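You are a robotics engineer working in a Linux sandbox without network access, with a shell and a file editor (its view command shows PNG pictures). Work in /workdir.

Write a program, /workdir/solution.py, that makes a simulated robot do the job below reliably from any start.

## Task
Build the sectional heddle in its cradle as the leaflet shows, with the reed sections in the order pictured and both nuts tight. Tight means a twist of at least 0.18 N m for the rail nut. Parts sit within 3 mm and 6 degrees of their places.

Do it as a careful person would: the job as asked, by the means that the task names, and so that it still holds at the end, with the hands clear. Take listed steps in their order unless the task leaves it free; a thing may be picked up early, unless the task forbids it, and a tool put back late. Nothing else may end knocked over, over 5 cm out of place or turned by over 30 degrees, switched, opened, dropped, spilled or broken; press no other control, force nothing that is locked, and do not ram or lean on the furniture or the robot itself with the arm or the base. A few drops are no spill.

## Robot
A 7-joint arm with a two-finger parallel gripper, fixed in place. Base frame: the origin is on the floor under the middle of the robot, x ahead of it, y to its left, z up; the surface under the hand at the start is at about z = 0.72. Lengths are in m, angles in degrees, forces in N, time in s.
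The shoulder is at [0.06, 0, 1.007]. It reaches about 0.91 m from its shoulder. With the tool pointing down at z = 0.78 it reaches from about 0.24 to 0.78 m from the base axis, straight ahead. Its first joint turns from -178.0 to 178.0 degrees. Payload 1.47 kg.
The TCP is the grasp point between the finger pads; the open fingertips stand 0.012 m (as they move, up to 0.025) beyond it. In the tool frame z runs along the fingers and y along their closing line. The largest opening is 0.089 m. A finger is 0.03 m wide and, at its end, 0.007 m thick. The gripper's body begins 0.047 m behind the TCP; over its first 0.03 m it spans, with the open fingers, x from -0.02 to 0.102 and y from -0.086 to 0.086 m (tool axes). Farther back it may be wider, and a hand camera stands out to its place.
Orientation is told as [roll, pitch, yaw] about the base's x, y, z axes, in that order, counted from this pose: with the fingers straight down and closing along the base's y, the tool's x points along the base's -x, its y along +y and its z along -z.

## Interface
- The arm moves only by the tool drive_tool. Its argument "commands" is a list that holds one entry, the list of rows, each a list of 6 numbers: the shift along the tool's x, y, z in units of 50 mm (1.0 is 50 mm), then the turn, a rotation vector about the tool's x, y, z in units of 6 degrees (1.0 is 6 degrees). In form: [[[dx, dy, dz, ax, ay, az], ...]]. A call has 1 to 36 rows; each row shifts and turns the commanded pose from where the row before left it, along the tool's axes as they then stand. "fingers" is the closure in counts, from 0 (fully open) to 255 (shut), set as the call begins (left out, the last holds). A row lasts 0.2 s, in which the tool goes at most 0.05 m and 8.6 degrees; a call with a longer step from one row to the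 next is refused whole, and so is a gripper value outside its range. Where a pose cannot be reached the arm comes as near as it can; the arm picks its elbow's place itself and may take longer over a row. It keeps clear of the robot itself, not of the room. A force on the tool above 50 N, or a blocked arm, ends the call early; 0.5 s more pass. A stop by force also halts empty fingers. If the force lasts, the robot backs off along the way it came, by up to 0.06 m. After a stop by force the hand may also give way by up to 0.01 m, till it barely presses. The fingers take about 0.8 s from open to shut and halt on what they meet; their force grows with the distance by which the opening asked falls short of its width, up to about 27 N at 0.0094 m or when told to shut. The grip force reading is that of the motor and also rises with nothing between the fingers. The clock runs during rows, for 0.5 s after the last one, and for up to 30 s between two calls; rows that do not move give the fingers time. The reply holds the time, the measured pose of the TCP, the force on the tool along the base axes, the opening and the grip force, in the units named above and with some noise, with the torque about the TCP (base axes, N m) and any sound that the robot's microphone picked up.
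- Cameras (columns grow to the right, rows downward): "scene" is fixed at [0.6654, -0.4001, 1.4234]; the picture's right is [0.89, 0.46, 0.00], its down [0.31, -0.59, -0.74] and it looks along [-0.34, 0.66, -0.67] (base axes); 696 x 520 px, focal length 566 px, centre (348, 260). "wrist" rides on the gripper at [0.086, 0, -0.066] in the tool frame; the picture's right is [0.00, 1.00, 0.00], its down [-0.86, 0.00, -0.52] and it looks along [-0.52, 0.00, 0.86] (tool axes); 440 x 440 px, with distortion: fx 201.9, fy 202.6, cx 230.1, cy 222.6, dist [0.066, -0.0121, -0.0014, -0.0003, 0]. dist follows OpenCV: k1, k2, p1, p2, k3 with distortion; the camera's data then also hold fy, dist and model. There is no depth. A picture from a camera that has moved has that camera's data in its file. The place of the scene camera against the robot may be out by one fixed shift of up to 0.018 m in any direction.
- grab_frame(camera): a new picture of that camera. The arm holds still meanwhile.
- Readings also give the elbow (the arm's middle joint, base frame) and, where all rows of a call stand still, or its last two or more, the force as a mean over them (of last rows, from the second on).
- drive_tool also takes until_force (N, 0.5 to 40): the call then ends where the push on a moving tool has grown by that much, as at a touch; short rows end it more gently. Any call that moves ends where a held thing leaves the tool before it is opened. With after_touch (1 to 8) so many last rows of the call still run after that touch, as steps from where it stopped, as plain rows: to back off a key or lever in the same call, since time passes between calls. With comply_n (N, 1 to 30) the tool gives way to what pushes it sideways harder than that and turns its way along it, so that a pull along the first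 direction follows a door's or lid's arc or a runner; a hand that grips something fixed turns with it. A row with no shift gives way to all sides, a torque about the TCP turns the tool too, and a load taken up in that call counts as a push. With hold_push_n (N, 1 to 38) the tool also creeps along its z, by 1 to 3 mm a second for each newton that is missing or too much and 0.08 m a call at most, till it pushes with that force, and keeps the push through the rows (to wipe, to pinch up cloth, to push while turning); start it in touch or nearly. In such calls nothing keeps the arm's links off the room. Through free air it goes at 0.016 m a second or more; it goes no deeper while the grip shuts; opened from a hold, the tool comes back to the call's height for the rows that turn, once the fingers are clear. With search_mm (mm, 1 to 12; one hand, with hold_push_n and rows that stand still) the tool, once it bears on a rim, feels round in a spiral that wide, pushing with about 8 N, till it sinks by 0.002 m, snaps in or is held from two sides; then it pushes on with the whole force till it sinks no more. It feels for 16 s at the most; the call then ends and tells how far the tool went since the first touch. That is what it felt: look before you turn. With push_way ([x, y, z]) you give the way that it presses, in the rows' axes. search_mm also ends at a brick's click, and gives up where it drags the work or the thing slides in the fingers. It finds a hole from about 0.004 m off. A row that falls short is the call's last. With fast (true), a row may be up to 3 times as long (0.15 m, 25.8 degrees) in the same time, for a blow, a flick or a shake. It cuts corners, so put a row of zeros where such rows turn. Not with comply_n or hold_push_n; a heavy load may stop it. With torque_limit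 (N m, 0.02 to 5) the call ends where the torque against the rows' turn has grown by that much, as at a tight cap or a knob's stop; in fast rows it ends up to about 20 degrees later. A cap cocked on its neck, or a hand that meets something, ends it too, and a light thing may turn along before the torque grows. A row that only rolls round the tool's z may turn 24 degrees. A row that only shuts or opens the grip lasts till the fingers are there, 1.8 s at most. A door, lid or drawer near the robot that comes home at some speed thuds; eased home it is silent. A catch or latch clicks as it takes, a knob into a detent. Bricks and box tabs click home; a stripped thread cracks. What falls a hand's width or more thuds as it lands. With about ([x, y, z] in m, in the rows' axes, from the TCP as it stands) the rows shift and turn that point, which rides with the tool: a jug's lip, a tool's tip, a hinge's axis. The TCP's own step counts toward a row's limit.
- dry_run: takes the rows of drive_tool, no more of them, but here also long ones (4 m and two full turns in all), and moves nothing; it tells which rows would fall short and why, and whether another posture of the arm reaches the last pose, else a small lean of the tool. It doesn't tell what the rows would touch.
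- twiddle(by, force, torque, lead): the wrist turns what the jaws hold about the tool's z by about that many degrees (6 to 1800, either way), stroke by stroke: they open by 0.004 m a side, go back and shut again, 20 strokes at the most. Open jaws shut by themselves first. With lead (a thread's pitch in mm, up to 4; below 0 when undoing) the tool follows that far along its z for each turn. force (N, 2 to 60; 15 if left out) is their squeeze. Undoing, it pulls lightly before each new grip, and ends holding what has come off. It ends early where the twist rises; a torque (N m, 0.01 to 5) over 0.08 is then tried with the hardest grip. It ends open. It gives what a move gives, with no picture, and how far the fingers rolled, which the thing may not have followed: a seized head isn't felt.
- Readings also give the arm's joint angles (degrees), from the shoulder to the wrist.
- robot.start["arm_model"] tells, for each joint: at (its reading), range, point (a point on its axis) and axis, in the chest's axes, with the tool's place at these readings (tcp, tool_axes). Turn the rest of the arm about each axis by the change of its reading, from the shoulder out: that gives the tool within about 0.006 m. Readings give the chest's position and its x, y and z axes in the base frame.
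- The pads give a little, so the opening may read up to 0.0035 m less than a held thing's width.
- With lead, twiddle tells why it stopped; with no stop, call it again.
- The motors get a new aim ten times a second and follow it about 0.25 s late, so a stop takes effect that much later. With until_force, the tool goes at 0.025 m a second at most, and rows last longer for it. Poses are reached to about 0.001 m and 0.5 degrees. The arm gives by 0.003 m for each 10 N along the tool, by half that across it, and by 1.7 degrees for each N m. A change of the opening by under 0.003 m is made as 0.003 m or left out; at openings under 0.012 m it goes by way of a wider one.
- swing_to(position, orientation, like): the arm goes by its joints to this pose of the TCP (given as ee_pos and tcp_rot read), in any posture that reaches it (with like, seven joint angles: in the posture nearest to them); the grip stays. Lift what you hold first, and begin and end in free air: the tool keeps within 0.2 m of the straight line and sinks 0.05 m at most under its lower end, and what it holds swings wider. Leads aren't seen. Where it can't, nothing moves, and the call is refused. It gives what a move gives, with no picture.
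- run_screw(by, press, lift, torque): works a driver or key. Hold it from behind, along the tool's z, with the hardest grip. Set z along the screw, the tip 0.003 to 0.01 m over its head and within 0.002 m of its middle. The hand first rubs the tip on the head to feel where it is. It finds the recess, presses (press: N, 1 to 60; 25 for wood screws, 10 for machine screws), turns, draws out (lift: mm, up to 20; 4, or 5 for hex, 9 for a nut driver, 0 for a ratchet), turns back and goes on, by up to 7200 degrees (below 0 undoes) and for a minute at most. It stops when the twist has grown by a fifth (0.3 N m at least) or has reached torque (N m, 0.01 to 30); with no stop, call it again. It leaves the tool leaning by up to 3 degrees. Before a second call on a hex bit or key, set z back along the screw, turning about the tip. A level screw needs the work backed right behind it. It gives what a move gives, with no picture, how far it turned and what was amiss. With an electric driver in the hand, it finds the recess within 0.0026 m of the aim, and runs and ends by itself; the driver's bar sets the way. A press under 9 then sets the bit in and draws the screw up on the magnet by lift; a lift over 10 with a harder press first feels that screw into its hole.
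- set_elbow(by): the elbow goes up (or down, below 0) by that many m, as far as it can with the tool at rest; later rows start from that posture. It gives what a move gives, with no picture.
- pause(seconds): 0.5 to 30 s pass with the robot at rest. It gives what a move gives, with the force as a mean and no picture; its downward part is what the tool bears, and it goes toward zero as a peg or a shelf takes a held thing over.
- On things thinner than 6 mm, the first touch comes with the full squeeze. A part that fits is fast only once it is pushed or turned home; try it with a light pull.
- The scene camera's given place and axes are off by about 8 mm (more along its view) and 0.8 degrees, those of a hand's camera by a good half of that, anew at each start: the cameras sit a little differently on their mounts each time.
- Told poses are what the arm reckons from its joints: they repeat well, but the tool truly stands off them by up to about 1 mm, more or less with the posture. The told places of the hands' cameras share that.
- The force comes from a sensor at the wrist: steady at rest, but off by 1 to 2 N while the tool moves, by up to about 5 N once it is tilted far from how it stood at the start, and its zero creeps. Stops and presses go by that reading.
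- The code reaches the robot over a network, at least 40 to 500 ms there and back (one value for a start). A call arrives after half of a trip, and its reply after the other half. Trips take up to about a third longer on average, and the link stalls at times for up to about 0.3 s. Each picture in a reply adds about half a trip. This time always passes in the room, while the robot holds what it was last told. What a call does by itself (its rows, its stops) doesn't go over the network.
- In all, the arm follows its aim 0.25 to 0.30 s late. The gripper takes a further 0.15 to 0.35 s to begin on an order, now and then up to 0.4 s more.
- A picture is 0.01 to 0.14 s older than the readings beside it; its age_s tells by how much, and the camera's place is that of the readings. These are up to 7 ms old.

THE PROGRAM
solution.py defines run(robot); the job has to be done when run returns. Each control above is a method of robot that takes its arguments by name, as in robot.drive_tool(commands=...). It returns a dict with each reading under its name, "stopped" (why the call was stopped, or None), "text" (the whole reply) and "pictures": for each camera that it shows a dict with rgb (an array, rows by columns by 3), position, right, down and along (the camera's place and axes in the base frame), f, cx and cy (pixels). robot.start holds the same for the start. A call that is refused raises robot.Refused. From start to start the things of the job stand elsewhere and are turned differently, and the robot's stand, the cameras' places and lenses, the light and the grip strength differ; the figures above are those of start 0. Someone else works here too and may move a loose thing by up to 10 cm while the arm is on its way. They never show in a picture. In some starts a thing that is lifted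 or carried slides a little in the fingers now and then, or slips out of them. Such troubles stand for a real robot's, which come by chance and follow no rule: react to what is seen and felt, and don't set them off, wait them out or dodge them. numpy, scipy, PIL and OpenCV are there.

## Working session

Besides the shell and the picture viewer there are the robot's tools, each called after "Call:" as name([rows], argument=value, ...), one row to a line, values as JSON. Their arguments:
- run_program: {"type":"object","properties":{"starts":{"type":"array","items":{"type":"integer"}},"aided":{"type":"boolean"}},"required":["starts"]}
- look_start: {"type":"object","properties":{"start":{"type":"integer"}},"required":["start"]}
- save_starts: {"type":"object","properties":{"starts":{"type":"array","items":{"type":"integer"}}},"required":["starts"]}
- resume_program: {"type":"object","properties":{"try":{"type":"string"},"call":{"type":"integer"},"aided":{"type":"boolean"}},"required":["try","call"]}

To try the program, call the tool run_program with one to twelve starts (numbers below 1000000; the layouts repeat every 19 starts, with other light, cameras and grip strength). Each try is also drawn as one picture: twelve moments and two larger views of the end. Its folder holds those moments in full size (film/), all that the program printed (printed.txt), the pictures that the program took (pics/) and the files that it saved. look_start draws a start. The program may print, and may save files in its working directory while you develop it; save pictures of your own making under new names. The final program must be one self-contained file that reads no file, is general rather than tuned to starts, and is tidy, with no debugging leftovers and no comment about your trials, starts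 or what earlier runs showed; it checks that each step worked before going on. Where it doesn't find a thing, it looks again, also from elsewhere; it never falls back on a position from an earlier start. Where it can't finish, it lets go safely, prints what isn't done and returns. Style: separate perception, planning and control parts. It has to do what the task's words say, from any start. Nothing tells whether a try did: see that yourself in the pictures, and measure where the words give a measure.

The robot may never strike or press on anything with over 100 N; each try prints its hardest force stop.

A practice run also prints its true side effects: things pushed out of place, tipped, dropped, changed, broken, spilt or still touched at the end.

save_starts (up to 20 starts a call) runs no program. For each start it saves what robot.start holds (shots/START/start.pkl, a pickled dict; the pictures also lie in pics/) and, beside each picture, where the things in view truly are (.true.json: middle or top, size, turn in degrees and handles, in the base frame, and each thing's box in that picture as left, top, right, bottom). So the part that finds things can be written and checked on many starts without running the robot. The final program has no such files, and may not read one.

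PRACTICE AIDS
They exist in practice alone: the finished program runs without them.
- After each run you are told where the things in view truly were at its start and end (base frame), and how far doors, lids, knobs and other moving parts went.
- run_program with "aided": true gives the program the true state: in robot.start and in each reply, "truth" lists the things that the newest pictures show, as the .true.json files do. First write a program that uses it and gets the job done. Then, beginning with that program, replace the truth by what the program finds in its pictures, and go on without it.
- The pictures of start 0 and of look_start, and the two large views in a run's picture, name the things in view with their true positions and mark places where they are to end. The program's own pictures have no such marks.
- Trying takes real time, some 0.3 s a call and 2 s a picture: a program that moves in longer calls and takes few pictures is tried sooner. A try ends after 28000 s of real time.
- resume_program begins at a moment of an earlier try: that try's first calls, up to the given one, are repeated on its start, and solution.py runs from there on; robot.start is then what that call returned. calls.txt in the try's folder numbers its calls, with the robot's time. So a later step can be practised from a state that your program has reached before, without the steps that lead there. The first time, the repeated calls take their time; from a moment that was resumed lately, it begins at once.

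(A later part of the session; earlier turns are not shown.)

View /workdir/v/v.png

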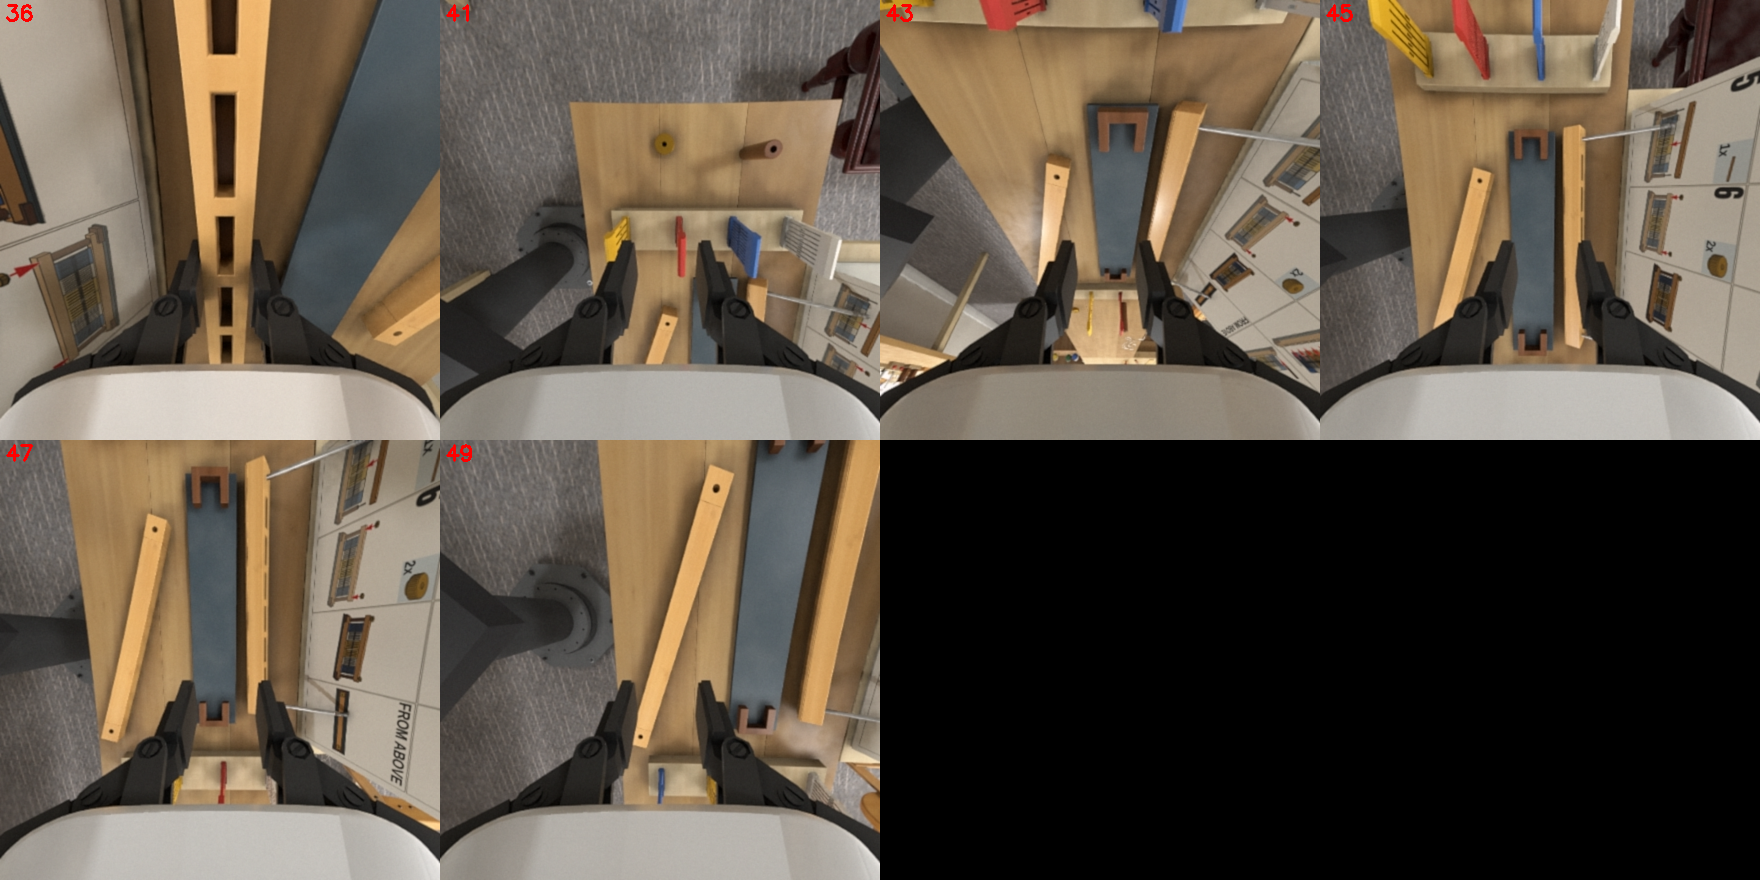

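```bash
cd /workdir && wc -l src/*.py && cat src/a_head.py src/b_models.py
```

```text
   133 src/a_head.py
   279 src/b_models.py
   430 src/c_vision.py
   384 src/d_scene.py
   524 src/e_plan.py
   382 src/f_control.py
   121 src/g_job.py
  2253 total
"""Builds the sectional heddle in its cradle, following the leaflet.

The file has five parts: geometry, part models, perception, planning and control; the job itself
comes last. Lengths are in metres and poses are 4 x 4 matrices in the robot's base frame.
"""
import collections
import contextlib
import functools
import itertools

import cv2
import numpy as np
from scipy import fft, ndimage
from scipy.optimize import least_squares, linear_sum_assignment
from scipy.spatial import ConvexHull, cKDTree
from scipy.spatial.transform import Rotation

MM = 0.001
DEG = np.pi / 180
inv = np.linalg.inv
norm = np.linalg.norm


# ======================================================================================
# Geometry
# ======================================================================================

def frame(axes=None, origin=(0, 0, 0)):
    pose = np.eye(4)
    if axes is not None:
        pose[:3, :3] = axes
    pose[:3, 3] = origin
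    return pose


def shift(x=0.0, y=0.0, z=0.0):
    return frame(origin=(x, y, z))


def turn(axis, angle):
    return frame(Rotation.from_euler(axis, angle).as_matrix())


def twist(vector):
    """The pose for a shift and a rotation vector."""
    return frame(Rotation.from_rotvec(vector[3:]).as_matrix(), vector[:3])


def untwist(pose):
    return np.r_[pose[:3, 3], Rotation.from_matrix(pose[:3, :3]).as_rotvec()]


def moved(pose, points):
    return np.asarray(points) @ pose[:3, :3].T + pose[:3, 3]


def unit(vectors):
    return vectors / np.maximum(norm(vectors, axis=-1, keepdims=True), 1e-12)


def wrap(angle):
    return (angle + np.pi) % (2 * np.pi) - np.pi


def heading(pose):
    return np.arctan2(pose[1, 0], pose[0, 0])


def lean(pose):
    return np.arccos(np.clip(pose[2, 2], -1, 1))


def upright(x, y, z, yaw=0.0):
    return shift(x, y, z) @ turn("z", yaw)


def levelled(pose):
    return upright(*pose[:3, 3], heading(pose))


def distance(a, b):
    return norm(a[:3, 3] - b[:3, 3])


def dome(step):
    """Turns that point the x axis level or upward, spread evenly."""
    return [turn("z", yaw) @ turn("y", -rise) for rise in np.arange(0, np.pi / 2 + 1e-6, step)
            for yaw in np.linspace(0, 2 * np.pi, int(2 * np.pi * np.cos(rise) / step) + 1, False)]


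class Solid:
    """A convex body, given by its corners."""

    def __init__(self, corners):
        self.corners = np.array(corners, float)
        self.planes = np.unique(ConvexHull(self.corners).equations.round(7), axis=0)
        self.middle = self.corners.mean(0)
        self.radius = norm(self.corners - self.middle, axis=1).max()

    def clearance(self, points):
        return (points @ self.planes[:, :3].T + self.planes[:, 3]).max(1)

    def hides(self, points, eye, margin):
        """Which of the points the body, grown by the margin, hides from the eye."""
        start = points @ self.planes[:, :3].T + self.planes[:, 3] - margin
        slope = (eye - points) @ self.planes[:, :3].T
        crossing = -start / np.where(np.abs(slope) < 1e-12, 1e-12, slope)
        enter = np.where(slope < 0, crossing, 0).max(1)
        leave = np.where(slope >= 0, crossing, 1).min(1)
        return np.maximum(enter, 0) < np.minimum(leave, 1)

    def skin(self, spacing=5 * MM):
        """Points along all lines between the corners."""
        lines = [np.linspace(a, b, int(norm(b - a) / spacing) + 2)
                 for a, b in itertools.combinations(self.corners, 2)]
        return np.vstack(lines)

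    def cloud(self, spacing=5 * MM):
        """Points all over the body's surface."""
        ranges = [np.linspace(a, b, int((b - a) / spacing) + 2) for a, b in zip(self.corners.min(0), self.corners.max(0))]
        grid = np.stack(np.meshgrid(*ranges), -1).reshape(-1, 3)
        depth = self.clearance(grid)
        return np.vstack([grid[(depth < 1e-6) & (depth > -spacing)], self.skin(spacing)])


def block(xs, ys, zs):
    return list(itertools.product(xs, ys, zs))


def span(half, middle=0.0):
    return middle - half, middle + half


# ======================================================================================
# Part models (origin under the middle of the part, x along it, z up)
# ======================================================================================

class Shape:
    """The edges that a camera sees of a part, and the solids that it consists of."""

    def __init__(self, spacing, is_round=False):
        self.spacing, self.is_round = spacing, is_round
        self.points, self.tangents = np.zeros((0, 3)), np.zeros((0, 3))
        self.edge_ids, self.telling, self.faint = np.zeros(0, int), np.zeros(0, bool), np.zeros(0, bool)
        self.rods, self.solids = [], []

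    def _add(self, points, tangents, telling, faint=False):
        self.faint = np.r_[self.faint, np.full(len(points), faint)]
        self.edge_ids = np.r_[self.edge_ids, np.full(len(points), len(self.points))]
        self.points = np.vstack([self.points, points])
        self.tangents = np.vstack([self.tangents, np.broadcast_to(tangents, points.shape)])
        self.telling = np.r_[self.telling, np.full(len(points), telling)]

    def line(self, a, b, telling=False, faint=False):
        """A search goes by the telling edges, which are level. Faint ones only show against other things."""
        a, b = np.array(a, float), np.array(b, float)
        count = max(4, int(norm(b - a) / self.spacing))
        inset = min(0.25, 1.5 * MM / norm(b - a))
        self._add(a + np.linspace(inset, 1 - inset, count)[:, None] * (b - a), unit(b - a), telling, faint)

    def outline(self, corners, z, telling=False):
        for a, b in zip(corners, corners[1:] + corners[:1]):
            self.line((*a, z), (*b, z), telling)

    def rectangle(self, xs, ys, z, telling=False):
        self.outline([(xs[0], ys[0]), (xs[1], ys[0]), (xs[1], ys[1]), (xs[0], ys[1])], z, telling)

    def ring(self, x, radius, z, telling=False):
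        angles = np.linspace(0, 2 * np.pi, max(16, int(2 * np.pi * radius / self.spacing)), False)
        cos, sin = np.cos(angles), np.sin(angles)
        self._add(np.c_[x + radius * cos, radius * sin, z + 0 * cos], np.c_[-sin, cos, 0 * cos], telling)

    def box(self, xs, ys, zs, telling=False):
        self.rectangle(xs, ys, zs[0])
        self.rectangle(xs, ys, zs[1], telling)
        for x, y in itertools.product(xs, ys):
            self.line((x, y, zs[0]), (x, y, zs[1]))
        self.solids.append(Solid(block(xs, ys, zs)))

    def rod(self, x, radius, zs):
        self.rods.append((np.array([x, 0, zs[0]]), np.array([x, 0, zs[1]]), radius))
        angles = np.arange(12) * np.pi / 6
        self.solids.append(Solid([(x + radius * np.cos(a), radius * np.sin(a), z) for a in angles for z in zs]))

    def edges_from(self, eye):
        """Points, tangents and edge numbers, with the outlines that the rods have from the eye."""
        shown = ~self.faint
        for point, index in zip(self.points[self.faint], np.flatnonzero(self.faint)):
            behind = point + np.outer([0.3 * MM, 0.1], unit(point - eye))
            shown[index] = not any(solid.hides(behind[:1], behind[1], 0)[0] for solid in self.solids)
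        points, tangents, ids = [self.points[shown]], [self.tangents[shown]], [self.edge_ids[shown]]
        for a, b, radius in self.rods:
            axis = unit(b - a)
            out = eye - a - (eye - a) @ axis * axis
            if norm(out) < 2 * radius:
                continue
            cos = radius / norm(out)
            spine = a + np.linspace(0.08, 0.92, max(3, int(norm(b - a) / self.spacing)))[:, None] * (b - a)
            for side in (-1, 1):
                points.append(spine + radius * (cos * unit(out) + side * np.sqrt(1 - cos ** 2) * np.cross(axis, unit(out))))
                tangents.append(np.broadcast_to(axis, spine.shape))
                ids.append(np.full(len(spine), -len(ids)))
        return np.vstack(points), np.vstack(tangents), np.concatenate(ids)

    def cloud(self):
        return np.vstack([solid.cloud() for solid in self.solids])

    def middle(self):
        return (self.cloud.min(0) + self.cloud.max(0)) / 2

    @property
    def ends(self):
        return np.outer(span(self.points[:, 0].max()), (1, 0, 0))

    def core(self, count):
        """Points a little under the surface, spread over the whole part."""
        points = np.vstack([solid.middle + 0.7 * (solid.cloud() - solid.middle) for solid in self.solids])
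        return points[np.random.default_rng(0).choice(len(points), count)]

    @property
    def flip(self):
        """The turn that swaps the part's top and bottom."""
        return shift(*self.middle) @ turn("x", np.pi) @ shift(*-self.middle)


CRADLE_FLOOR, CRADLE_WALL = 8 * MM, 13 * MM
RAIL_LENGTH, RAIL_WIDTH, STUDDED_HEIGHT, GROOVED_HEIGHT = 340 * MM, 26 * MM, 26 * MM, 22 * MM
STUD_X, STUD_TOP = 154 * MM, 139 * MM
POCKET_XS = (np.arange(6) - 2.5) * 46 * MM
REED_WIDTH, REED_THICKNESS, REED_HEIGHT, TENON = 44 * MM, 8 * MM, 104 * MM, 15 * MM
POST_RADIUS, POST_HEIGHT, PEG_HEIGHT = 9 * MM, 78 * MM, 24 * MM
NUT_RADIUS, NUT_HEIGHT, NUT_BOSS = 13 * MM, 12 * MM, 3.5 * MM
RACK_HEIGHT, SLOT_FLOOR = 18 * MM, 3 * MM
SLOT_YS = (np.arange(4) - 1.5) * 75 * MM
LEAFLET_LEAN = 30 * DEG


def cradle_shape():
    shape = Shape(4 * MM)
    shape.box(span(182 * MM), span(35 * MM), (0, CRADLE_FLOOR), telling=True)
    zs = CRADLE_FLOOR, CRADLE_FLOOR + CRADLE_WALL
    tip, inner, outer, gap, side = np.array([141, 170.5, 180.6, 13.5, 23.7]) * MM
    for s in (-1, 1):
        corners = [(s * tip, gap), (s * inner, gap), (s * inner, -gap), (s * tip, -gap),
                   (s * tip, -side), (s * outer, -side), (s * outer, side), (s * tip, side)]
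        shape.outline(corners, zs[0])
        shape.outline(corners, zs[1], telling=True)
        shape.solids += [Solid(block((s * inner, s * outer), span(side), zs)),
                         Solid(block((s * tip, s * outer), (gap, side), zs)),
                         Solid(block((s * tip, s * outer), (-gap, -side), zs))]
    return shape


def studded_rail_shape():
    shape, chamfer = Shape(4 * MM), 4 * MM
    shape.box(span(RAIL_LENGTH / 2), span(RAIL_WIDTH / 2), (chamfer, STUDDED_HEIGHT), telling=True)
    shape.solids.append(Solid(block(span(RAIL_LENGTH / 2 - chamfer), span(RAIL_WIDTH / 2 - chamfer), (0, chamfer))))
    for x in span(STUD_X):
        shape.rod(x, 2.9 * MM, (STUDDED_HEIGHT, STUD_TOP))
    for x in POCKET_XS:
        shape.rectangle(span(18.35 * MM, x), span(4.3 * MM), STUDDED_HEIGHT, telling=True)
    return shape


def grooved_rail_shape():
    shape = Shape(4 * MM)
    shape.box(span(RAIL_LENGTH / 2), span(RAIL_WIDTH / 2), (0, GROOVED_HEIGHT), telling=True)
    for x in span(STUD_X):
        shape.ring(x, 3.4 * MM, GROOVED_HEIGHT, telling=True)
    return shape


def reed_shape():
    shape = Shape(2.5 * MM)
    xs, ys, ridge, tenon = span(REED_WIDTH / 2), span(REED_THICKNESS / 2), span(1.5 * MM), span(18 * MM)
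    bar_top, head, bevel, chamfer = np.array([23, 85, 100, 2]) * MM
    for side, end in itertools.product((0, 1), (-1, 1)):
        shape.line((tenon[side], 4 * MM * end, chamfer), (tenon[side], 4 * MM * end, TENON))
        shape.line((xs[side], 4 * MM * end, TENON), (xs[side], 4 * MM * end, bar_top))
        shape.line((21 * MM * end, ys[side] / 2, bar_top), (21 * MM * end, ys[side] / 2, head))
        shape.line((xs[side], 4 * MM * end, head), (xs[side], 4 * MM * end, bevel))
        shape.line((xs[side], 2.2 * MM * end, head), (xs[side], 4 * MM * end, head))
        shape.line((xs[side], 4 * MM * end, bevel), (xs[side], ridge[1] * end, REED_HEIGHT))
    for side in (0, 1):
        for x, y, z in (tenon, ys, chamfer), (xs, ys, TENON), (xs, ys, bar_top), (xs, ys, bevel), (xs, ridge, REED_HEIGHT):
            shape.line((x[side], y[0], z), (x[side], y[1], z), telling=z >= bevel, faint=True)
        for y, z in (ys, bar_top), (ys, head), (ys, bevel), (ridge, REED_HEIGHT):
            shape.line((xs[0], y[side], z), (xs[1], y[side], z), telling=z >= bevel)
    shape.solids = [Solid(block(tenon, ys, (chamfer, TENON)) + block(span(16.5 * MM), span(2.5 * MM), [0])),
                    Solid(block(xs, ys, (TENON, bar_top))),
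                    Solid(block(span(21 * MM), span(2 * MM), (bar_top, head))),
                    Solid(block(xs, ys, (head, bevel)) + block(xs, ridge, [REED_HEIGHT]))]
    return shape


def round_shape(radius, bottom, top, face, bore):
    shape = Shape(2 * MM, is_round=True)
    shape.rod(0, radius, (bottom, top))
    shape.ring(0, radius, bottom)
    shape.ring(0, face, top, telling=True)
    shape.ring(0, bore, top, telling=True)
    return shape


def nut_shape():
    """The boss underneath is a thin-lipped funnel that leads to the bore."""
    shape, lip = round_shape(12.7 * MM, NUT_BOSS, NUT_HEIGHT, 12.5 * MM, 2.8 * MM), 7.4 * MM
    shape.rods.append((np.zeros(3), np.array([0, 0, NUT_BOSS]), lip))
    shape.solids += [Solid(block(span(0.3 * MM, x), span(0.3 * MM), (0, NUT_BOSS))) for x in span(lip - 1 * MM)]
    shape.ring(0, lip, 0)
    shape.ring(0, 2.8 * MM, NUT_BOSS)
    return shape


def rack_shape():
    shape = Shape(5 * MM)
    shape.box(span(30 * MM), span(132.5 * MM), (0, RACK_HEIGHT), telling=True)
    return shape


def leaflet_shape():
    """The sheet, leaning back toward +y, and the space behind it."""
    shape, xs, top = Shape(5 * MM), span(0.225), 0.28
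    shape.solids.append(Solid(block(xs, [-3 * MM], [0]) + block(xs, [top * np.tan(LEAFLET_LEAN) - 3 * MM], (0, top))))
    return shape


CRADLE, STUDDED_RAIL, GROOVED_RAIL = cradle_shape(), studded_rail_shape(), grooved_rail_shape()
REED, RACK, LEAFLET = reed_shape(), rack_shape(), leaflet_shape()
POST = round_shape(8.6 * MM, 0, POST_HEIGHT, 8.2 * MM, 3.2 * MM)
NUT = nut_shape()
PEG = round_shape(3 * MM, 0, PEG_HEIGHT, 3 * MM, 1 * MM)

FINGER_WIDTH, FULL_OPENING = 30 * MM, 89 * MM
TOOL_DOWN = frame(np.diag([-1.0, 1.0, -1.0]))
CAMERA_ON_TOOL = shift(0.0865, 0, -0.066) @ turn("y", -31.17 * DEG) @ turn("z", 90 * DEG)
HAND_BODY = [
    Solid(block(span(20 * MM), span(50 * MM), [-47 * MM]) + block(span(38 * MM), span(52 * MM), [-150 * MM])),
    Solid(block((-60 * MM, -30 * MM), span(18 * MM), (-122 * MM, -80 * MM))),
    Solid(block((-115 * MM, 115 * MM), span(60 * MM), (-290 * MM, -190 * MM))),
]
HAND_CAMERA = Solid(block((70 * MM, 112 * MM), span(15 * MM), (-100 * MM, -55 * MM)))


def fingertip(gap):
    """How far the fingertips stand beyond the TCP at this opening."""
    return np.sqrt((53 * MM) ** 2 - (gap / 2 - 10 * MM) ** 2) - 27.5 * MM


def finger_solids(gap):
    tip, half, solids = fingertip(gap), gap / 2, []
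    knuckle = 53 * MM + 0.39 * gap
    for s in (-1, 1):
        solids.append(Solid(block(span(FINGER_WIDTH / 2), (s * half, s * (half + 7 * MM)), (tip - 42 * MM, tip))))
        solids.append(Solid(block(span(10 * MM), (s * half, s * (half + 14 * MM)), (tip - 50 * MM, tip - 8 * MM))))
        solids.append(Solid(block(span(15 * MM), (s * half, s * (half + 16 * MM)), [tip - 36 * MM])
                            + block(span(15 * MM), [s * half / 2], [-50 * MM])
                            + block(span(8 * MM), [s * knuckle], (-36 * MM - 0.25 * gap, -75 * MM))))
    return solids


@functools.lru_cache(maxsize=None)
def hand_cloud(gap):
    return np.vstack([solid.cloud() for solid in finger_solids(gap) + [HAND_CAMERA]]
                     + [solid.cloud(8 * MM) for solid in HAND_BODY])


class Part:
    """A thing and its pose: in the base frame, or in the tool frame while it is held."""

    def __init__(self, name, shape, pose):
        self.name, self.shape, self.pose = name, shape, pose
        self.held = self.tight = False
        self.tint = None

    @property
    def standing(self):
        return lean(self.pose) < 4 * DEG

    @property
    def centre(self):
        return moved(self.pose, self.shape.middle)

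    def pose_in(self, view):
        return view.tool @ self.pose if self.held else self.pose


class Seat:
    """Where a part belongs: its pose on a base, and over what height the base guides it there."""

    def __init__(self, name, shape, base, on_base, guided=0.0):
        self.name, self.shape, self.base, self.on_base, self.guided = name, shape, base, on_base, guided

    @property
    def pose(self):
        return self.base.pose @ self.on_base

    @property
    def reached(self):
        """How far the hand brings the part: a nut only as far as its thread."""
        return self.pose @ shift(z=self.guided / 2 * (self.shape is NUT))

    def takes(self, part):
        """Whether the part sits here; a nut may still be on its way down the thread."""
        offset = inv(self.pose) @ part.pose
        height = self.guided - 3 * MM if part.shape is NUT else 3 * MM
        return (part.name == self.name and not part.held and norm(offset[:2, 3]) < 3 * MM
                and -3 * MM < offset[2, 3] < height and lean(offset) < 2.5 * DEG)
```

```bash
cd /workdir && cat src/e_plan.py
```

```text
# ======================================================================================
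# Planning
# ======================================================================================

CRUISE_HEIGHT = 1.08


class Kinematics:
    """The arm's joints, for telling which poses it reaches with its elbow up."""

    def __init__(self, start):
        model = start["arm_model"]
        chest = frame(np.array(start["chest axes"]).T, start["chest position"])
        self.zero, self.limits = np.array(model["at"]) * DEG, np.array(model["range"]) * DEG
        self.points = moved(chest, model["point"])
        self.axes = unit(np.array(model["axis"]) @ chest[:3, :3].T)
        self.tool = chest @ frame(Rotation.from_matrix(np.array(model["tool_axes"]).T).as_matrix(), model["tcp"])
        self.shoulder = self.points[0]

    def forward(self, joints):
        pose, axes, points = np.eye(4), [], []
        for axis, point, angle in zip(self.axes, self.points, joints - self.zero):
            axes.append(pose[:3, :3] @ axis)
            points.append(moved(pose, point))
            spin = cv2.Rodrigues(axis * angle)[0]
            pose = pose @ frame(spin, point - spin @ point)
        pose = pose @ self.tool
        return pose, np.c_[np.cross(axes, pose[:3, 3] - np.array(points)), axes].T

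    def solve(self, pose):
        """Joint angles for the pose, or None if it is out of reach."""
        out = pose[:2, 3] - self.shoulder[:2]
        bearing = np.arctan2(out[1], out[0])
        joints = np.array([bearing, 20 * DEG, 0, 100 * DEG, 0, 60 * DEG, wrap(bearing - heading(pose))])
        used = [0, 1, 3, 4, 5, 6]
        for _ in range(30):
            now, jacobian = self.forward(joints)
            miss = np.r_[pose[:3, 3] - now[:3, 3], cv2.Rodrigues(pose[:3, :3] @ now[:3, :3].T)[0].ravel()]
            if norm(miss) < 5e-4:
                return wrap(joints)
            jacobian = jacobian[:, used]
            step = np.linalg.solve(jacobian.T @ jacobian + 1e-4 * np.eye(6), jacobian.T @ miss)
            joints[used] += step / max(1, np.abs(step).max() / 0.4)
        return None

    def reaches(self, pose, least_bend=40 * DEG):
        joints = self.solve(pose)
        return (joints is not None and joints[3] > least_bend and joints[5] > 12 * DEG
                and (np.minimum(joints - self.limits[:, 0], self.limits[:, 1] - joints) > 15 * DEG).all())

    def drawn_in(self, pose):
        """The pose, shifted toward the robot as far as is needed to reach it."""
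        inward = unit(self.shoulder[:2] - pose[:2, 3])
        for step in np.arange(0, 0.25, 0.01):
            nearer = shift(*(inward * step)) @ pose
            joints = self.solve(nearer)
            if joints is not None and joints[3] > 38 * DEG:
                return nearer
        return pose


def hand_pose(place, yaw=0.0, tilt=0.0):
    """The tool pointing down at a place. At yaw 0 its camera is on the place's -x side; a tilt raises the camera."""
    return place @ turn("z", yaw) @ TOOL_DOWN @ turn("y", tilt)


def slant(tool):
    return np.pi - lean(tool)


def plumb(tool):
    return hand_pose(upright(*tool[:3, 3], heading(tool) + np.pi))


def lookout_poses():
    """High views all round the front of the robot."""
    return [hand_pose(turn("z", bearing * DEG) @ shift(0.4, 0, CRUISE_HEIGHT), -90 * DEG) for bearing in (-50, 0, 50, 100, -100)]


def survey_poses(cradle, variant):
    """Views along the table from both ends, varied enough to calibrate the hand's camera."""
    cradle = cradle @ shift(0.025 * np.sin(2.4 * variant), 0.02 * (np.cos(2.4 * variant) - 1))
    stations = [(-0.31, -0.04, 0.20, 0, 15), (-0.17, 0.02, 0.18, 0, -18), (-0.06, 0.06, 0.23, 0, 22),
                (0.06, 0.06, 0.23, 0, 22), (0.05, -0.09, 0.18, 0, 15), (0.22, 0.0, 0.19, 0, 0),
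                (0.26, -0.04, 0.21, -90, 0), (0.31, -0.04, 0.20, 180, 15), (0.17, 0.02, 0.18, 180, -18),
                (-0.02, -0.08, 0.18, 180, 20), (-0.22, 0.0, 0.19, 180, 0), (-0.22, -0.04, 0.21, -90, 0)]
    return [hand_pose(cradle @ shift(x, y, z), yaw * DEG, tilt * DEG) for x, y, z, yaw, tilt in stations]


def inspection_poses(cradle):
    """Slanting views of the heddle's front."""
    return [hand_pose(cradle @ shift(-side * 0.08, -0.09, 0.18), (90 - side * 55) * DEG, -10 * DEG) for side in (-1, 1)]


def poses_along(start, end, spin, shares):
    """Poses at these shares of the straight way; spin is the turn about the vertical."""
    rest = untwist(inv(turn("z", spin) @ start) @ end)[3:]
    return [frame((turn("z", share * spin) @ start @ twist(np.r_[0, 0, 0, share * rest]))[:3, :3],
                  start[:3, 3] + share * (end[:3, 3] - start[:3, 3])) for share in shares]


def row_shares(start, end, spin, step):
    """The share of the way that is done after each row, eased at both ends."""
    rest = untwist(inv(turn("z", spin) @ start) @ end)[3:]
    length = max(distance(start, end) / step, (abs(spin) + norm(rest)) / (8 * DEG))
    speeds = np.r_[0.25, 0.6, np.ones(int(np.ceil(length)) - 1), 0.6, 0.25] if length > 0.5 else np.ones(1)
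    return np.cumsum(speeds) / speeds.sum()


def line(start, end, step, spin=0.0):
    return poses_along(start, end, spin, row_shares(start, end, spin, step))


class Terrain:
    """How high the things stand over each spot of the table, in the table's own axes."""

    CELL, HALF = 1.5 * MM, np.array([0.7, 0.45])

    def __init__(self, origin, parts):
        self.to_table, self.grown = inv(origin), {}
        self.heights = np.full((2 * self.HALF[::-1] / self.CELL).astype(int), -1, np.float32)
        for part in parts:
            for solid in part.shape.solids:
                self._add(self.to_table @ part.pose, solid)

    def _add(self, pose, solid):
        corners, planes = moved(pose, solid.corners), solid.planes @ inv(pose)
        cells = self.cells(corners)
        mask = np.zeros(np.ptp(cells, axis=0)[::-1] + 1, np.uint8)
        cells = np.argwhere(cv2.fillConvexPoly(mask, cv2.convexHull(cells - cells.min(0)), 1))[:, ::-1] + cells.min(0)
        roofs = planes[planes[:, 2] > 0.15]
        tops = (-((cells * self.CELL - self.HALF) @ roofs[:, :2].T + roofs[:, 3]) / roofs[:, 2]).min(1)
        np.maximum.at(self.heights, (cells[:, 1], cells[:, 0]), np.minimum(tops, corners[:, 2].max()))

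    def cells(self, points):
        cells = ((points[:, :2] + self.HALF) / self.CELL).round()
        return np.clip(cells, 0, np.array(self.heights.shape[::-1]) - 1).astype(np.int32)

    def height(self, points):
        """How far the lowest of the points is above the table."""
        return moved(self.to_table, points)[:, 2].min()

    def overlap(self, points, margin):
        """How far the points have to rise to keep the margin from all things."""
        if margin not in self.grown:
            size = 2 * round(margin / self.CELL) + 1
            self.grown[margin] = cv2.dilate(self.heights, cv2.getStructuringElement(cv2.MORPH_ELLIPSE, (size, size)))
        points = moved(self.to_table, points)
        columns, rows = self.cells(points).T
        return (self.grown[margin][rows, columns] + margin - points[:, 2]).max()

    def room(self, points):
        """The margin that the points keep to the sides, in coarse steps; half of it will do from above."""
        for margin in np.array([14, 8, 4, 2]) * MM * (self.height(points) > 0.3 * MM):
            if margin and self.overlap(points, margin) < margin / 2 + 0.5 * MM:
                return margin
        return 0.0

    def route(self, start, end, spin, cloud, step):
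        """Rows that rise from the start, cross over all things and finish at or above the end."""
        shares = np.r_[0, row_shares(start, end, spin, step)]
        fine = np.interp(np.arange(3 * len(shares) - 2) / 3, np.arange(len(shares)), shares)
        needs = []
        for pose in poses_along(start, end, spin, fine):
            points = moved(pose, cloud)
            needs.append(pose[2, 3] + max(0, self.overlap(points, 14 * MM), 20 * MM - self.height(points)))
        rows = np.arange(len(shares))
        needs = (np.array(needs) - np.maximum(np.abs(rows[:, None] - np.arange(len(fine)) / 3) - 0.7, 0) * step).max(1)
        heights = np.minimum(np.maximum.accumulate(needs), np.maximum.accumulate(needs[::-1])[::-1])
        poses = [shift(z=z - pose[2, 3]) @ pose for z, pose in zip(heights, poses_along(start, end, spin, shares))]
        return line(start, poses[0], step) + poses[1:]


class Grip:
    """A way to hold a part: the tool's pose in the part's frame, and how much the choice is disliked.

    The hand comes down the place's z axis, tilted; the place lies between the pads, this deep from their tips."""

    def __init__(self, place, width, depth, tilt, cost=0.0, aside=0.0, slack=14 * MM):
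        self.pads = np.array([aside, 0, fingertip(width) - depth])
        self.tool = hand_pose(place, 0, tilt) @ shift(*-self.pads)
        self.width, self.opening, self.tilt, self.cost = width, round(min(width + slack, FULL_OPENING), 3), tilt, cost

    def cloud(self):
        return np.vstack([hand_cloud(self.opening), hand_cloud(self.width)])

    def clears(self, shape):
        """Whether only the pads touch the part."""
        points = moved(inv(self.tool), shape.cloud)
        return all(solid.clearance(points).min() > 2 * MM for solid in [*HAND_BODY, HAND_CAMERA, *finger_solids(self.opening)])


def top_grip(x, z, width, depth, yaw, tilt=0.0, cost=0.0):
    return Grip(shift(z=z) @ turn("z", yaw) @ shift(x), width, depth, tilt, cost + abs(tilt) / (5 * DEG) + (tilt < 0))


@functools.lru_cache(maxsize=None)
def grips_for(shape):
    """Grips from the part's top, the cheapest first."""
    ends, around = (0, np.pi), np.arange(24) * 15 * DEG
    tilts = np.array([0, 8, 14, -10, 20, 26, 32, -20]) * DEG
    if shape is REED:
        grips = [top_grip(0, 93 * MM, REED_THICKNESS, 11 * MM, yaw, tilt) for yaw in ends for tilt in tilts]
    elif shape is STUDDED_RAIL:
        grips = [top_grip(x * MM, z * MM, RAIL_WIDTH, depth * MM, yaw, 0, abs(x) / 10 + cost)
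                 for yaw in ends for x in (0, -20, 20, -40, 40, -60, 60) for z, depth, cost in ((16, 10, 0), (20, 6, 8))]
    elif shape is GROOVED_RAIL:
        grips = [top_grip(-x * MM, z * MM, RAIL_WIDTH, depth * MM, yaw, 0, cost + more)
                 for yaw in ends for x, cost in ((62, 0), (80, 2), (30, 4), (0, 4))
                 for z, depth, more in ((12, 8, 0), (17, 5, 8))]
    elif shape is POST:
        grips = [top_grip(0, 64 * MM, 2 * POST_RADIUS, 12 * MM, yaw, tilt) for yaw in around for tilt in tilts]
    else:
        ways = [(0, tilt) for tilt in tilts] + list(itertools.product((-8, 8), tilts[:4]))
        grips = [top_grip(x * MM, 7.5 * MM + FINGER_WIDTH / 2 * np.sin(abs(tilt)), 2 * NUT_RADIUS, 5.5 * MM, yaw, tilt, abs(x) / 3)
                 for yaw in around for x, tilt in ways]
    return sorted(grips, key=lambda grip: grip.cost)


STRAIGHT_NUT_GRIPS = [grip for grip in grips_for(NUT) if not grip.cost]
ON_SIDE = turn("y", -np.pi / 2)
ON_FACE = turn("z", -np.pi / 2) @ ON_SIDE
END_TO_END = ON_SIDE @ turn("z", np.pi / 2)


def low_grips(place, width, reach, cost=0.0):
    """Grips on a lying part, for which the fingertips' lowest corner goes this far under the place."""
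    grips, half = [], FINGER_WIDTH / 2
    for yaw, tilt, slack in block((0, np.pi), np.array([-32, -20, -10, 0, 12, 24, 36, 45, 52, 58]) * DEG, (14 * MM, 6 * MM)):
        aside = reach * np.sin(tilt) - half * np.clip(tilt / (35 * DEG), -1, 1)
        depth = (reach - half * abs(np.sin(tilt)) - aside * np.sin(tilt)) / np.cos(tilt)
        grips.append(Grip(place @ turn("z", yaw), width, depth, tilt, cost + 2 * (slack < 10 * MM), aside, slack))
    return grips


@functools.lru_cache(maxsize=None)
def fallen_grips_for(shape):
    """Grips on a part that has fallen over, the cheapest first. The table's columns: where along the part,
    how it lies, the width, the reach (all in millimetres) and the cost."""
    rolls = [(turn("z", angle * DEG) @ ON_SIDE, abs(angle) / 8) for angle in (0, -16, 16, -32, 32)]
    table = {REED: [(93, ON_FACE, 44, 2.5, 0), (54, ON_FACE, 42, 2.5, 2), (19, ON_FACE, 44, 2.5, 3),
                    (93, ON_SIDE, 8, 0, 0), (54, ON_SIDE, 4, 0, 2), (15, ON_SIDE, 8, 0, 3)],
             POST: [(z, lying, 18, 7 - cost, cost + (z == 39)) for z in (14, 39, 64) for lying, cost in rolls]
             + [(39, END_TO_END, 78, 7, 3)],
             NUT: [(7.5, ON_SIDE, 26, 9, 2), (6, END_TO_END, 12, 6, 3)]
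             + [(7.5, turn("z", k * 30 * DEG) @ turn("x", np.pi), 26, 3, 0) for k in range(6)]}
    grips = [grip for z, lying, width, reach, cost in table.get(shape, [])
             for grip in low_grips(shift(z=z * MM) @ lying, width * MM, reach * MM, cost)]
    if shape is STUDDED_RAIL:
        grips += [grip for x, z in itertools.product(span(STUD_X), (60, 80, 100))
                  for grip in low_grips(shift(x, 0, z * MM) @ ON_FACE, 6 * MM, 7 * MM, (100 - z) / 20)]
    if shape is NUT:
        grips += [Grip(shift(z=7.5 * MM) @ ON_SIDE @ turn("z", yaw), 2 * NUT_RADIUS, depth * MM, tilt * DEG, aside=aside * MM)
                  for yaw in (0, np.pi) for tilt, depth, aside in ((-32, 4.5, 0), (36, 3.5, 0), (45, 3, -1.5), (54, 3, -3))]
    return sorted((grip for grip in grips if grip.clears(shape)), key=lambda grip: grip.cost)


PRESSES = sorted((Grip(turn("z", k * np.pi / 4), 0, 0, tilt * DEG, abs(tilt) / 10, -np.sign(tilt) * FINGER_WIDTH / 2, 0)
                  for k in range(8) for tilt in (0, 15, -15, 30, 45)), key=lambda press: press.cost)


def way_in(tool):
    """The direction from which open fingers come: from as nearly above as their pads allow."""
    return unit(np.eye(3)[2] - tool[2, 1] * tool[:3, 1])


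class Plan:
    """How a part gets to its seat: the grip, its turn on the seat and the side from which it comes down."""

    def __init__(self, part, grip, seat, turned, aside):
        self.part, self.grip, self.seat, self.turned, self.aside = part, grip, seat, turned, aside

    def tool_at(self, offset=np.eye(4)):
        """The tool's pose that puts the held part at this offset from its seat."""
        return self.seat.pose @ offset @ self.turned @ inv(self.part.pose)

    def offset_at(self, tool):
        return inv(self.seat.pose) @ tool @ self.part.pose @ inv(self.turned)


class Drag:
    """How shut fingertips that press on a part take it along: their pose on the part, and their way."""

    def __init__(self, part, tool, way):
        self.part, self.tool, self.way = part, tool, way
        self.opening, self.cloud = 0.0, hand_cloud(0.0)


class Tip:
    """How the toppled studded rail is stood up by a stud: the grip, and the poses that the rail passes."""

    def __init__(self, part, grip, poses):
        self.part, self.grip, self.poses = part, grip, poses


def alike(a, b):
    difference = untwist(inv(a) @ b)
    return norm(difference[:3]) < 6 * MM and norm(difference[3:]) < 18 * DEG


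def on_table(points):
    """Whether points in the cradle's frame lie over the stretch of the table that may be used."""
    return np.abs(points[:, 0]).max() < 0.44 and points[:, 1].min() > -0.16


def gap_between(a, b):
    return cKDTree(moved(a.pose, a.shape.cloud[::5])).query(moved(b.pose, b.shape.cloud[::5]))[0].min()


def summit(shape, pose):
    """The spot on top of a lying part, over its middle."""
    points = moved(pose, shape.cloud)
    over = points[norm((points - moved(pose, shape.middle))[:, :2], axis=1) < 5 * MM]
    return shift(*moved(pose, shape.middle)[:2], over[:, 2].max())


class Planner:
    """Chooses grips that are clear of all things and within reach, both where a part is and where it goes."""

    def __init__(self, kinematics, bench):
        self.kinematics, self.bench, self.failed_poses = kinematics, bench, []

    def terrain(self, without=None):
        return Terrain(self.bench.origin, [part for part in self.bench.others(without) if not part.held])

    def final_terrain(self, without):
        """The table as it will be when only the nuts are left to fit."""
        seats = [seat for seat in self.bench.seats() if seat.shape is not NUT]
        staying = [part for part in self.bench.others(without) if part.name not in {seat.name for seat in seats}]
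        return Terrain(self.bench.origin, staying + seats)

    def strain(self, tool, grip, terrain, rise):
        """How awkward it is to bring the hand to this pose from a little higher; infinite if it cannot be done."""
        roll = np.arcsin(min(abs(tool[2, 1]), 1))
        if slant(tool) > 62 * DEG or roll > 36 * DEG or abs(moved(terrain.to_table @ tool, [0, 0, -0.3])[0]) > 0.56:
            return np.inf
        points = moved(tool, grip.cloud)
        room = terrain.room(points)
        if room and roll > 3 * DEG:
            room = min(room, *[terrain.room(points + way_in(tool) * back) for back in (10 * MM, 35 * MM)])
        if not (room and self.kinematics.reaches(tool) and self.kinematics.reaches(shift(z=rise) @ tool, 30 * DEG)):
            return np.inf
        return 12 * MM / room + (slant(tool) / (30 * DEG)) ** 2

    def usable(self, grips, pose, terrain):
        """Those of the grips that can be taken on a part at this pose, with their costs."""
        for grip in grips:
            strain = self.strain(pose @ grip.tool, grip, terrain, 45 * MM)
            if strain < np.inf and not any(alike(pose @ grip.tool, failed) for failed in self.failed_poses):
                yield grip, grip.cost + strain

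    def aside(self, seat):
        """A reed comes down a little away from its neighbour, and the grooved rail where it hides nothing."""
        if seat.shape is REED:
            xs = [moved(inv(seat.pose), reed.pose[:3, 3]) for reed in self.bench.shaped(REED) if not reed.held]
            return shift(x=-4 * MM * sum(np.sign(x[0]) for x in xs if 30 * MM < norm(x) < 60 * MM))
        return shift(y=-50 * MM * (seat.shape is GROOVED_RAIL))

    def turns(self, seat, grip):
        """The part's possible turns on the seat, with their costs. The camera should look along the heddle."""
        if seat.shape.is_round:
            x, y = grip.tool[:2, 1].round(6) + 0.0
            flips = [np.eye(4)] + [POST.flip] * (seat.shape is POST and grip not in grips_for(POST))
            return [(flip @ turn("z", k * np.pi / 4 + np.arctan2(x, y)), 2 * (k % 4 > 0)) for k in range(8) for flip in flips]
        return [(turned, 3 * (seat.shape is REED and (turned @ grip.tool)[0, 0] > 0))
                for turned in (np.eye(4), turn("z", np.pi))]

    def out_of_sight(self, seat, tool, part):
        """Whether other things hide the seat from the hand's camera."""
        mouth, eye = moved(seat.pose, [[0, 0, seat.guided + 5 * MM]]), (tool @ CAMERA_ON_TOOL)[:3, 3]
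        return any(solid.hides(moved(inv(other.pose), mouth), moved(inv(other.pose), eye), 0)[0]
                   for other in self.bench.others(part) for solid in other.shape.solids)

    def choose(self, part, grips, seats, hand):
        """The best plan for bringing the part to one of the seats, or None."""
        terrain, best, least = self.terrain(part), None, np.inf
        for grip, cost in self.usable(grips, part.pose, terrain):
            if grip.cost + 2 > least:
                break
            tool = part.pose @ grip.tool
            for seat in seats:
                for turned, dislike in self.turns(seat, grip):
                    there = seat.reached @ turned @ grip.tool
                    total = cost + dislike + np.abs(wrap(np.diff([heading(x) for x in (hand, tool, there)]))).sum() / np.pi
                    total += distance(tool, there) / 0.2 * (len(seats) > 1)
                    if total + 0.8 < least and abs(there[2, 1]) < 0.05:
                        total += self.strain(there, grip, terrain, seat.guided + 20 * MM)
                        total += 15 * (len(seats) > 1 and self.out_of_sight(seat, there, part))
                        if total < least:
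                            best, least = Plan(part, grip, seat, turned, self.aside(seat)), total
        return best

    def fitting(self, part, seat, hand):
        """A plan that brings the part to its place in the heddle, or None."""
        grips = grips_for(part.shape)
        if part.shape is NUT:
            grips = STRAIGHT_NUT_GRIPS if part.standing else grips + fallen_grips_for(NUT)
        return self.choose(part, sorted(grips, key=lambda grip: grip.cost), [seat], hand)

    def awkward(self, nut):
        """Whether a standing nut could not be gripped straight when its turn comes."""
        return nut.standing and not any(self.usable(STRAIGHT_NUT_GRIPS, nut.pose, self.final_terrain(nut)))

    def clearings(self, part, rests, margin, drop=0.0):
        """Seats on free spots of the table for a part that rests in one of these ways, the nearest first."""
        cradle, terrain, seats = self.bench.shaped(CRADLE)[0], self.terrain(part), []
        for rest in rests:
            points = moved(rest, part.shape.cloud)
            rest = shift(*-moved(rest, part.shape.middle)[:2], drop - points[:, 2].min()) @ rest
            points = moved(rest, part.shape.cloud)
            for x, y in itertools.product(np.arange(-0.39, 0.4, 0.03), np.arange(-0.145, 0.11, 0.015)):
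                if on_table(points + (x, y, 0)) and terrain.overlap(moved(cradle.pose, points + (x, y, 0)), margin) < 0:
                    seats.append(Seat(part.name, part.shape, cradle, shift(x, y) @ rest))
        return sorted(seats, key=lambda seat: distance(seat.pose, part.pose))

    def free_slots(self, part):
        terrain = self.terrain(part)
        return [slot for slot in self.bench.slots() if terrain.overlap(moved(slot.pose, [[0, 0, 20 * MM]]), 4 * MM) < 0]

    def stands(self, part):
        """Free spots of the table where the part can stand till it is gripped from its top."""
        rests = [turn("z", k * np.pi / 4) for k in range(4 if part.shape is REED else 1)]
        terrain = self.final_terrain(part) if part.shape in (NUT, GROOVED_RAIL) else self.terrain(part)
        grips = [grip for grip in grips_for(part.shape) if not grip.cost]
        seats = self.clearings(part, rests, 24 * MM)
        return [seat for seat in seats[::1 + len(seats) // 50]
                if any(self.usable(grips[::1 + len(grips) // 9], seat.pose, terrain))]

    def relocation(self, part, hand, clear_of=None):
        """A plan that brings a standing part to a better spot, well away from another if that is given; or None."""
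        seats = [seat for seat in self.stands(part) if not clear_of or gap_between(seat, clear_of) > gap_between(part, clear_of) + 30 * MM]
        return self.choose(part, grips_for(part.shape), seats, hand)

    def laying(self, part, usable, holders, hand):
        """A plan that lays a part down so that it can be brought to one of the holders next, or None."""
        terrain = self.terrain(part)
        good = [grip for grip in fallen_grips_for(part.shape) if grip.cost < 2 and any(
            self.strain(seat.reached @ turned @ grip.tool, grip, terrain, seat.guided + 20 * MM) < 8
            for seat in holders for turned, _ in self.turns(seat, grip) if abs((turned @ grip.tool)[2, 1]) < 0.05)]
        rests = [turn("z", k * np.pi / 4) @ inv(ON_FACE if part.shape is REED else ON_SIDE) for k in range(8)]
        drop = 8 * MM * (part.shape is NUT and part.pose[2, 2] < -0.7)
        for seat in self.clearings(part, rests, 16 * MM, drop) if good else []:
            if any(cost < 8 for _, cost in self.usable(good, shift(z=-drop) @ seat.pose, terrain)):
                plan = self.choose(part, usable, [seat], hand)
                if plan:
                    return plan
        return None

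    def righting(self, part, seat, hand):
        """A plan that stands a fallen part up, or else lays it down where that can be done next; or None."""
        usable = [grip for grip, _ in self.usable(fallen_grips_for(part.shape), part.pose, self.terrain(part))]
        if not usable:
            return None
        if part.shape is NUT:
            return self.laying(part, usable, [seat], hand)
        for holders in [self.free_slots] * (part.shape is REED) + [self.stands]:
            seats = holders(part)
            plan = self.choose(part, usable, seats, hand) or self.laying(part, usable, seats[:12], hand)
            if plan:
                return plan
        return None

    def slides(self, part, flat, terrain):
        """The shifts over the table that take a part, without climbing anything, to where it lies flat."""
        propped, landed = moved(part.pose, part.shape.cloud), moved(flat, part.shape.cloud)
        limit = max(terrain.overlap(propped, 0), 0) + 1.5 * MM
        for angle in np.arange(16) * np.pi / 8:
            for length in np.arange(1, 25) * 5 * MM:
                way = self.bench.origin[:3, :2] @ (length * np.cos(angle), length * np.sin(angle))
                if not on_table(moved(terrain.to_table, landed + way)):
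                    break
                if terrain.overlap(landed + way, 0) < 0:
                    yield way
                elif terrain.overlap(propped + way, 0) > limit:
                    break

    def dragging(self, part):
        """A drag that takes a hemmed-in part to where the fingers have room, or None."""
        shape, terrain = part.shape, self.terrain(part)
        flat = put_down(shape, part.pose, self.bench.origin, np.abs(part.pose[2, :2 if shape in (REED, POST) else 3]).argmax())
        grips = [grip for grip in grips_for(shape) + fallen_grips_for(shape)
                 if grip.cost <= 2 and (flat @ grip.tool)[2, 2] < -0.95 and not grip.tilt]
        rooms = [(max([terrain.room(moved(shift(*way) @ flat @ grip.tool, grip.cloud)) for grip in grips[:12]], default=0), way)
                 for way in self.slides(part, flat, terrain)]
        for _, way in sorted((x for x in rooms if x[0] > 3 * MM), key=lambda x: 12 * MM / x[0] + norm(x[1]) / (25 * MM)):
            start, end = summit(shape, part.pose), shift(*way) @ summit(shape, flat)
            for press in PRESSES:
                tools = [spot @ frame(self.bench.origin[:3, :3]) @ press.tool for spot in poses_along(start, end, 0, (0, 0.5, 1))]
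                if all(self.strain(tool, press, terrain, 45 * MM) < np.inf for tool in tools):
                    return Drag(part, inv(part.pose) @ tools[0], way)
        return None

    def tipping(self, rail):
        """A way to turn the toppled studded rail about its bar till it falls back on its foot, or None."""
        terrain, bar, poses = self.terrain(rail), shift(z=STUDDED_HEIGHT / 2), []
        roll = np.arctan2(rail.pose[2, 1], rail.pose[2, 2])
        for angle in np.linspace(0, roll - np.sign(roll) * 7 * DEG, 30):
            pose = rail.pose @ bar @ turn("x", -angle) @ inv(bar)
            points = moved(pose, rail.shape.cloud)
            poses.append(shift(z=max(terrain.overlap(points, 0), -terrain.height(points))) @ pose)
        ways = [(cost + sum(self.strain(pose @ grip.tool, grip, terrain, 45 * MM) for pose in poses[1::7]), grip)
                for grip, cost in self.usable(fallen_grips_for(rail.shape), rail.pose, terrain)]
        cost, grip = min(ways, key=lambda way: way[0], default=(np.inf, None))
        return Tip(rail, grip, poses) if cost < np.inf and abs(roll) > 20 * DEG else None

    def making_room(self, part, hand):
        """A plan that takes a loose neighbour away from the part, or None."""
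        movable = [other for other in self.bench.loose() if other is not part and other.standing and other.shape in (NUT, GROOVED_RAIL)]
        for other in sorted(movable, key=lambda other: gap_between(part, other)):
            plan = gap_between(part, other) < 50 * MM and self.relocation(other, hand, part)
            if plan:
                return plan
        return None

    def next_step(self, part, seat, hand):
        """What to do next to get the part to its seat: a plan, a drag, or None."""
        plan = self.fitting(part, seat, hand) or (not part.standing and self.righting(part, seat, hand))
        if plan:
            return plan
        grips = grips_for(part.shape) + fallen_grips_for(part.shape)
        hemmed_in = not any(self.usable(grips, part.pose, self.terrain(part)))
        drag = not (part.standing and part.shape in (REED, POST)) and self.dragging(part)
        return (hemmed_in and drag) or self.making_room(part, hand) or (not part.standing and drag)
```

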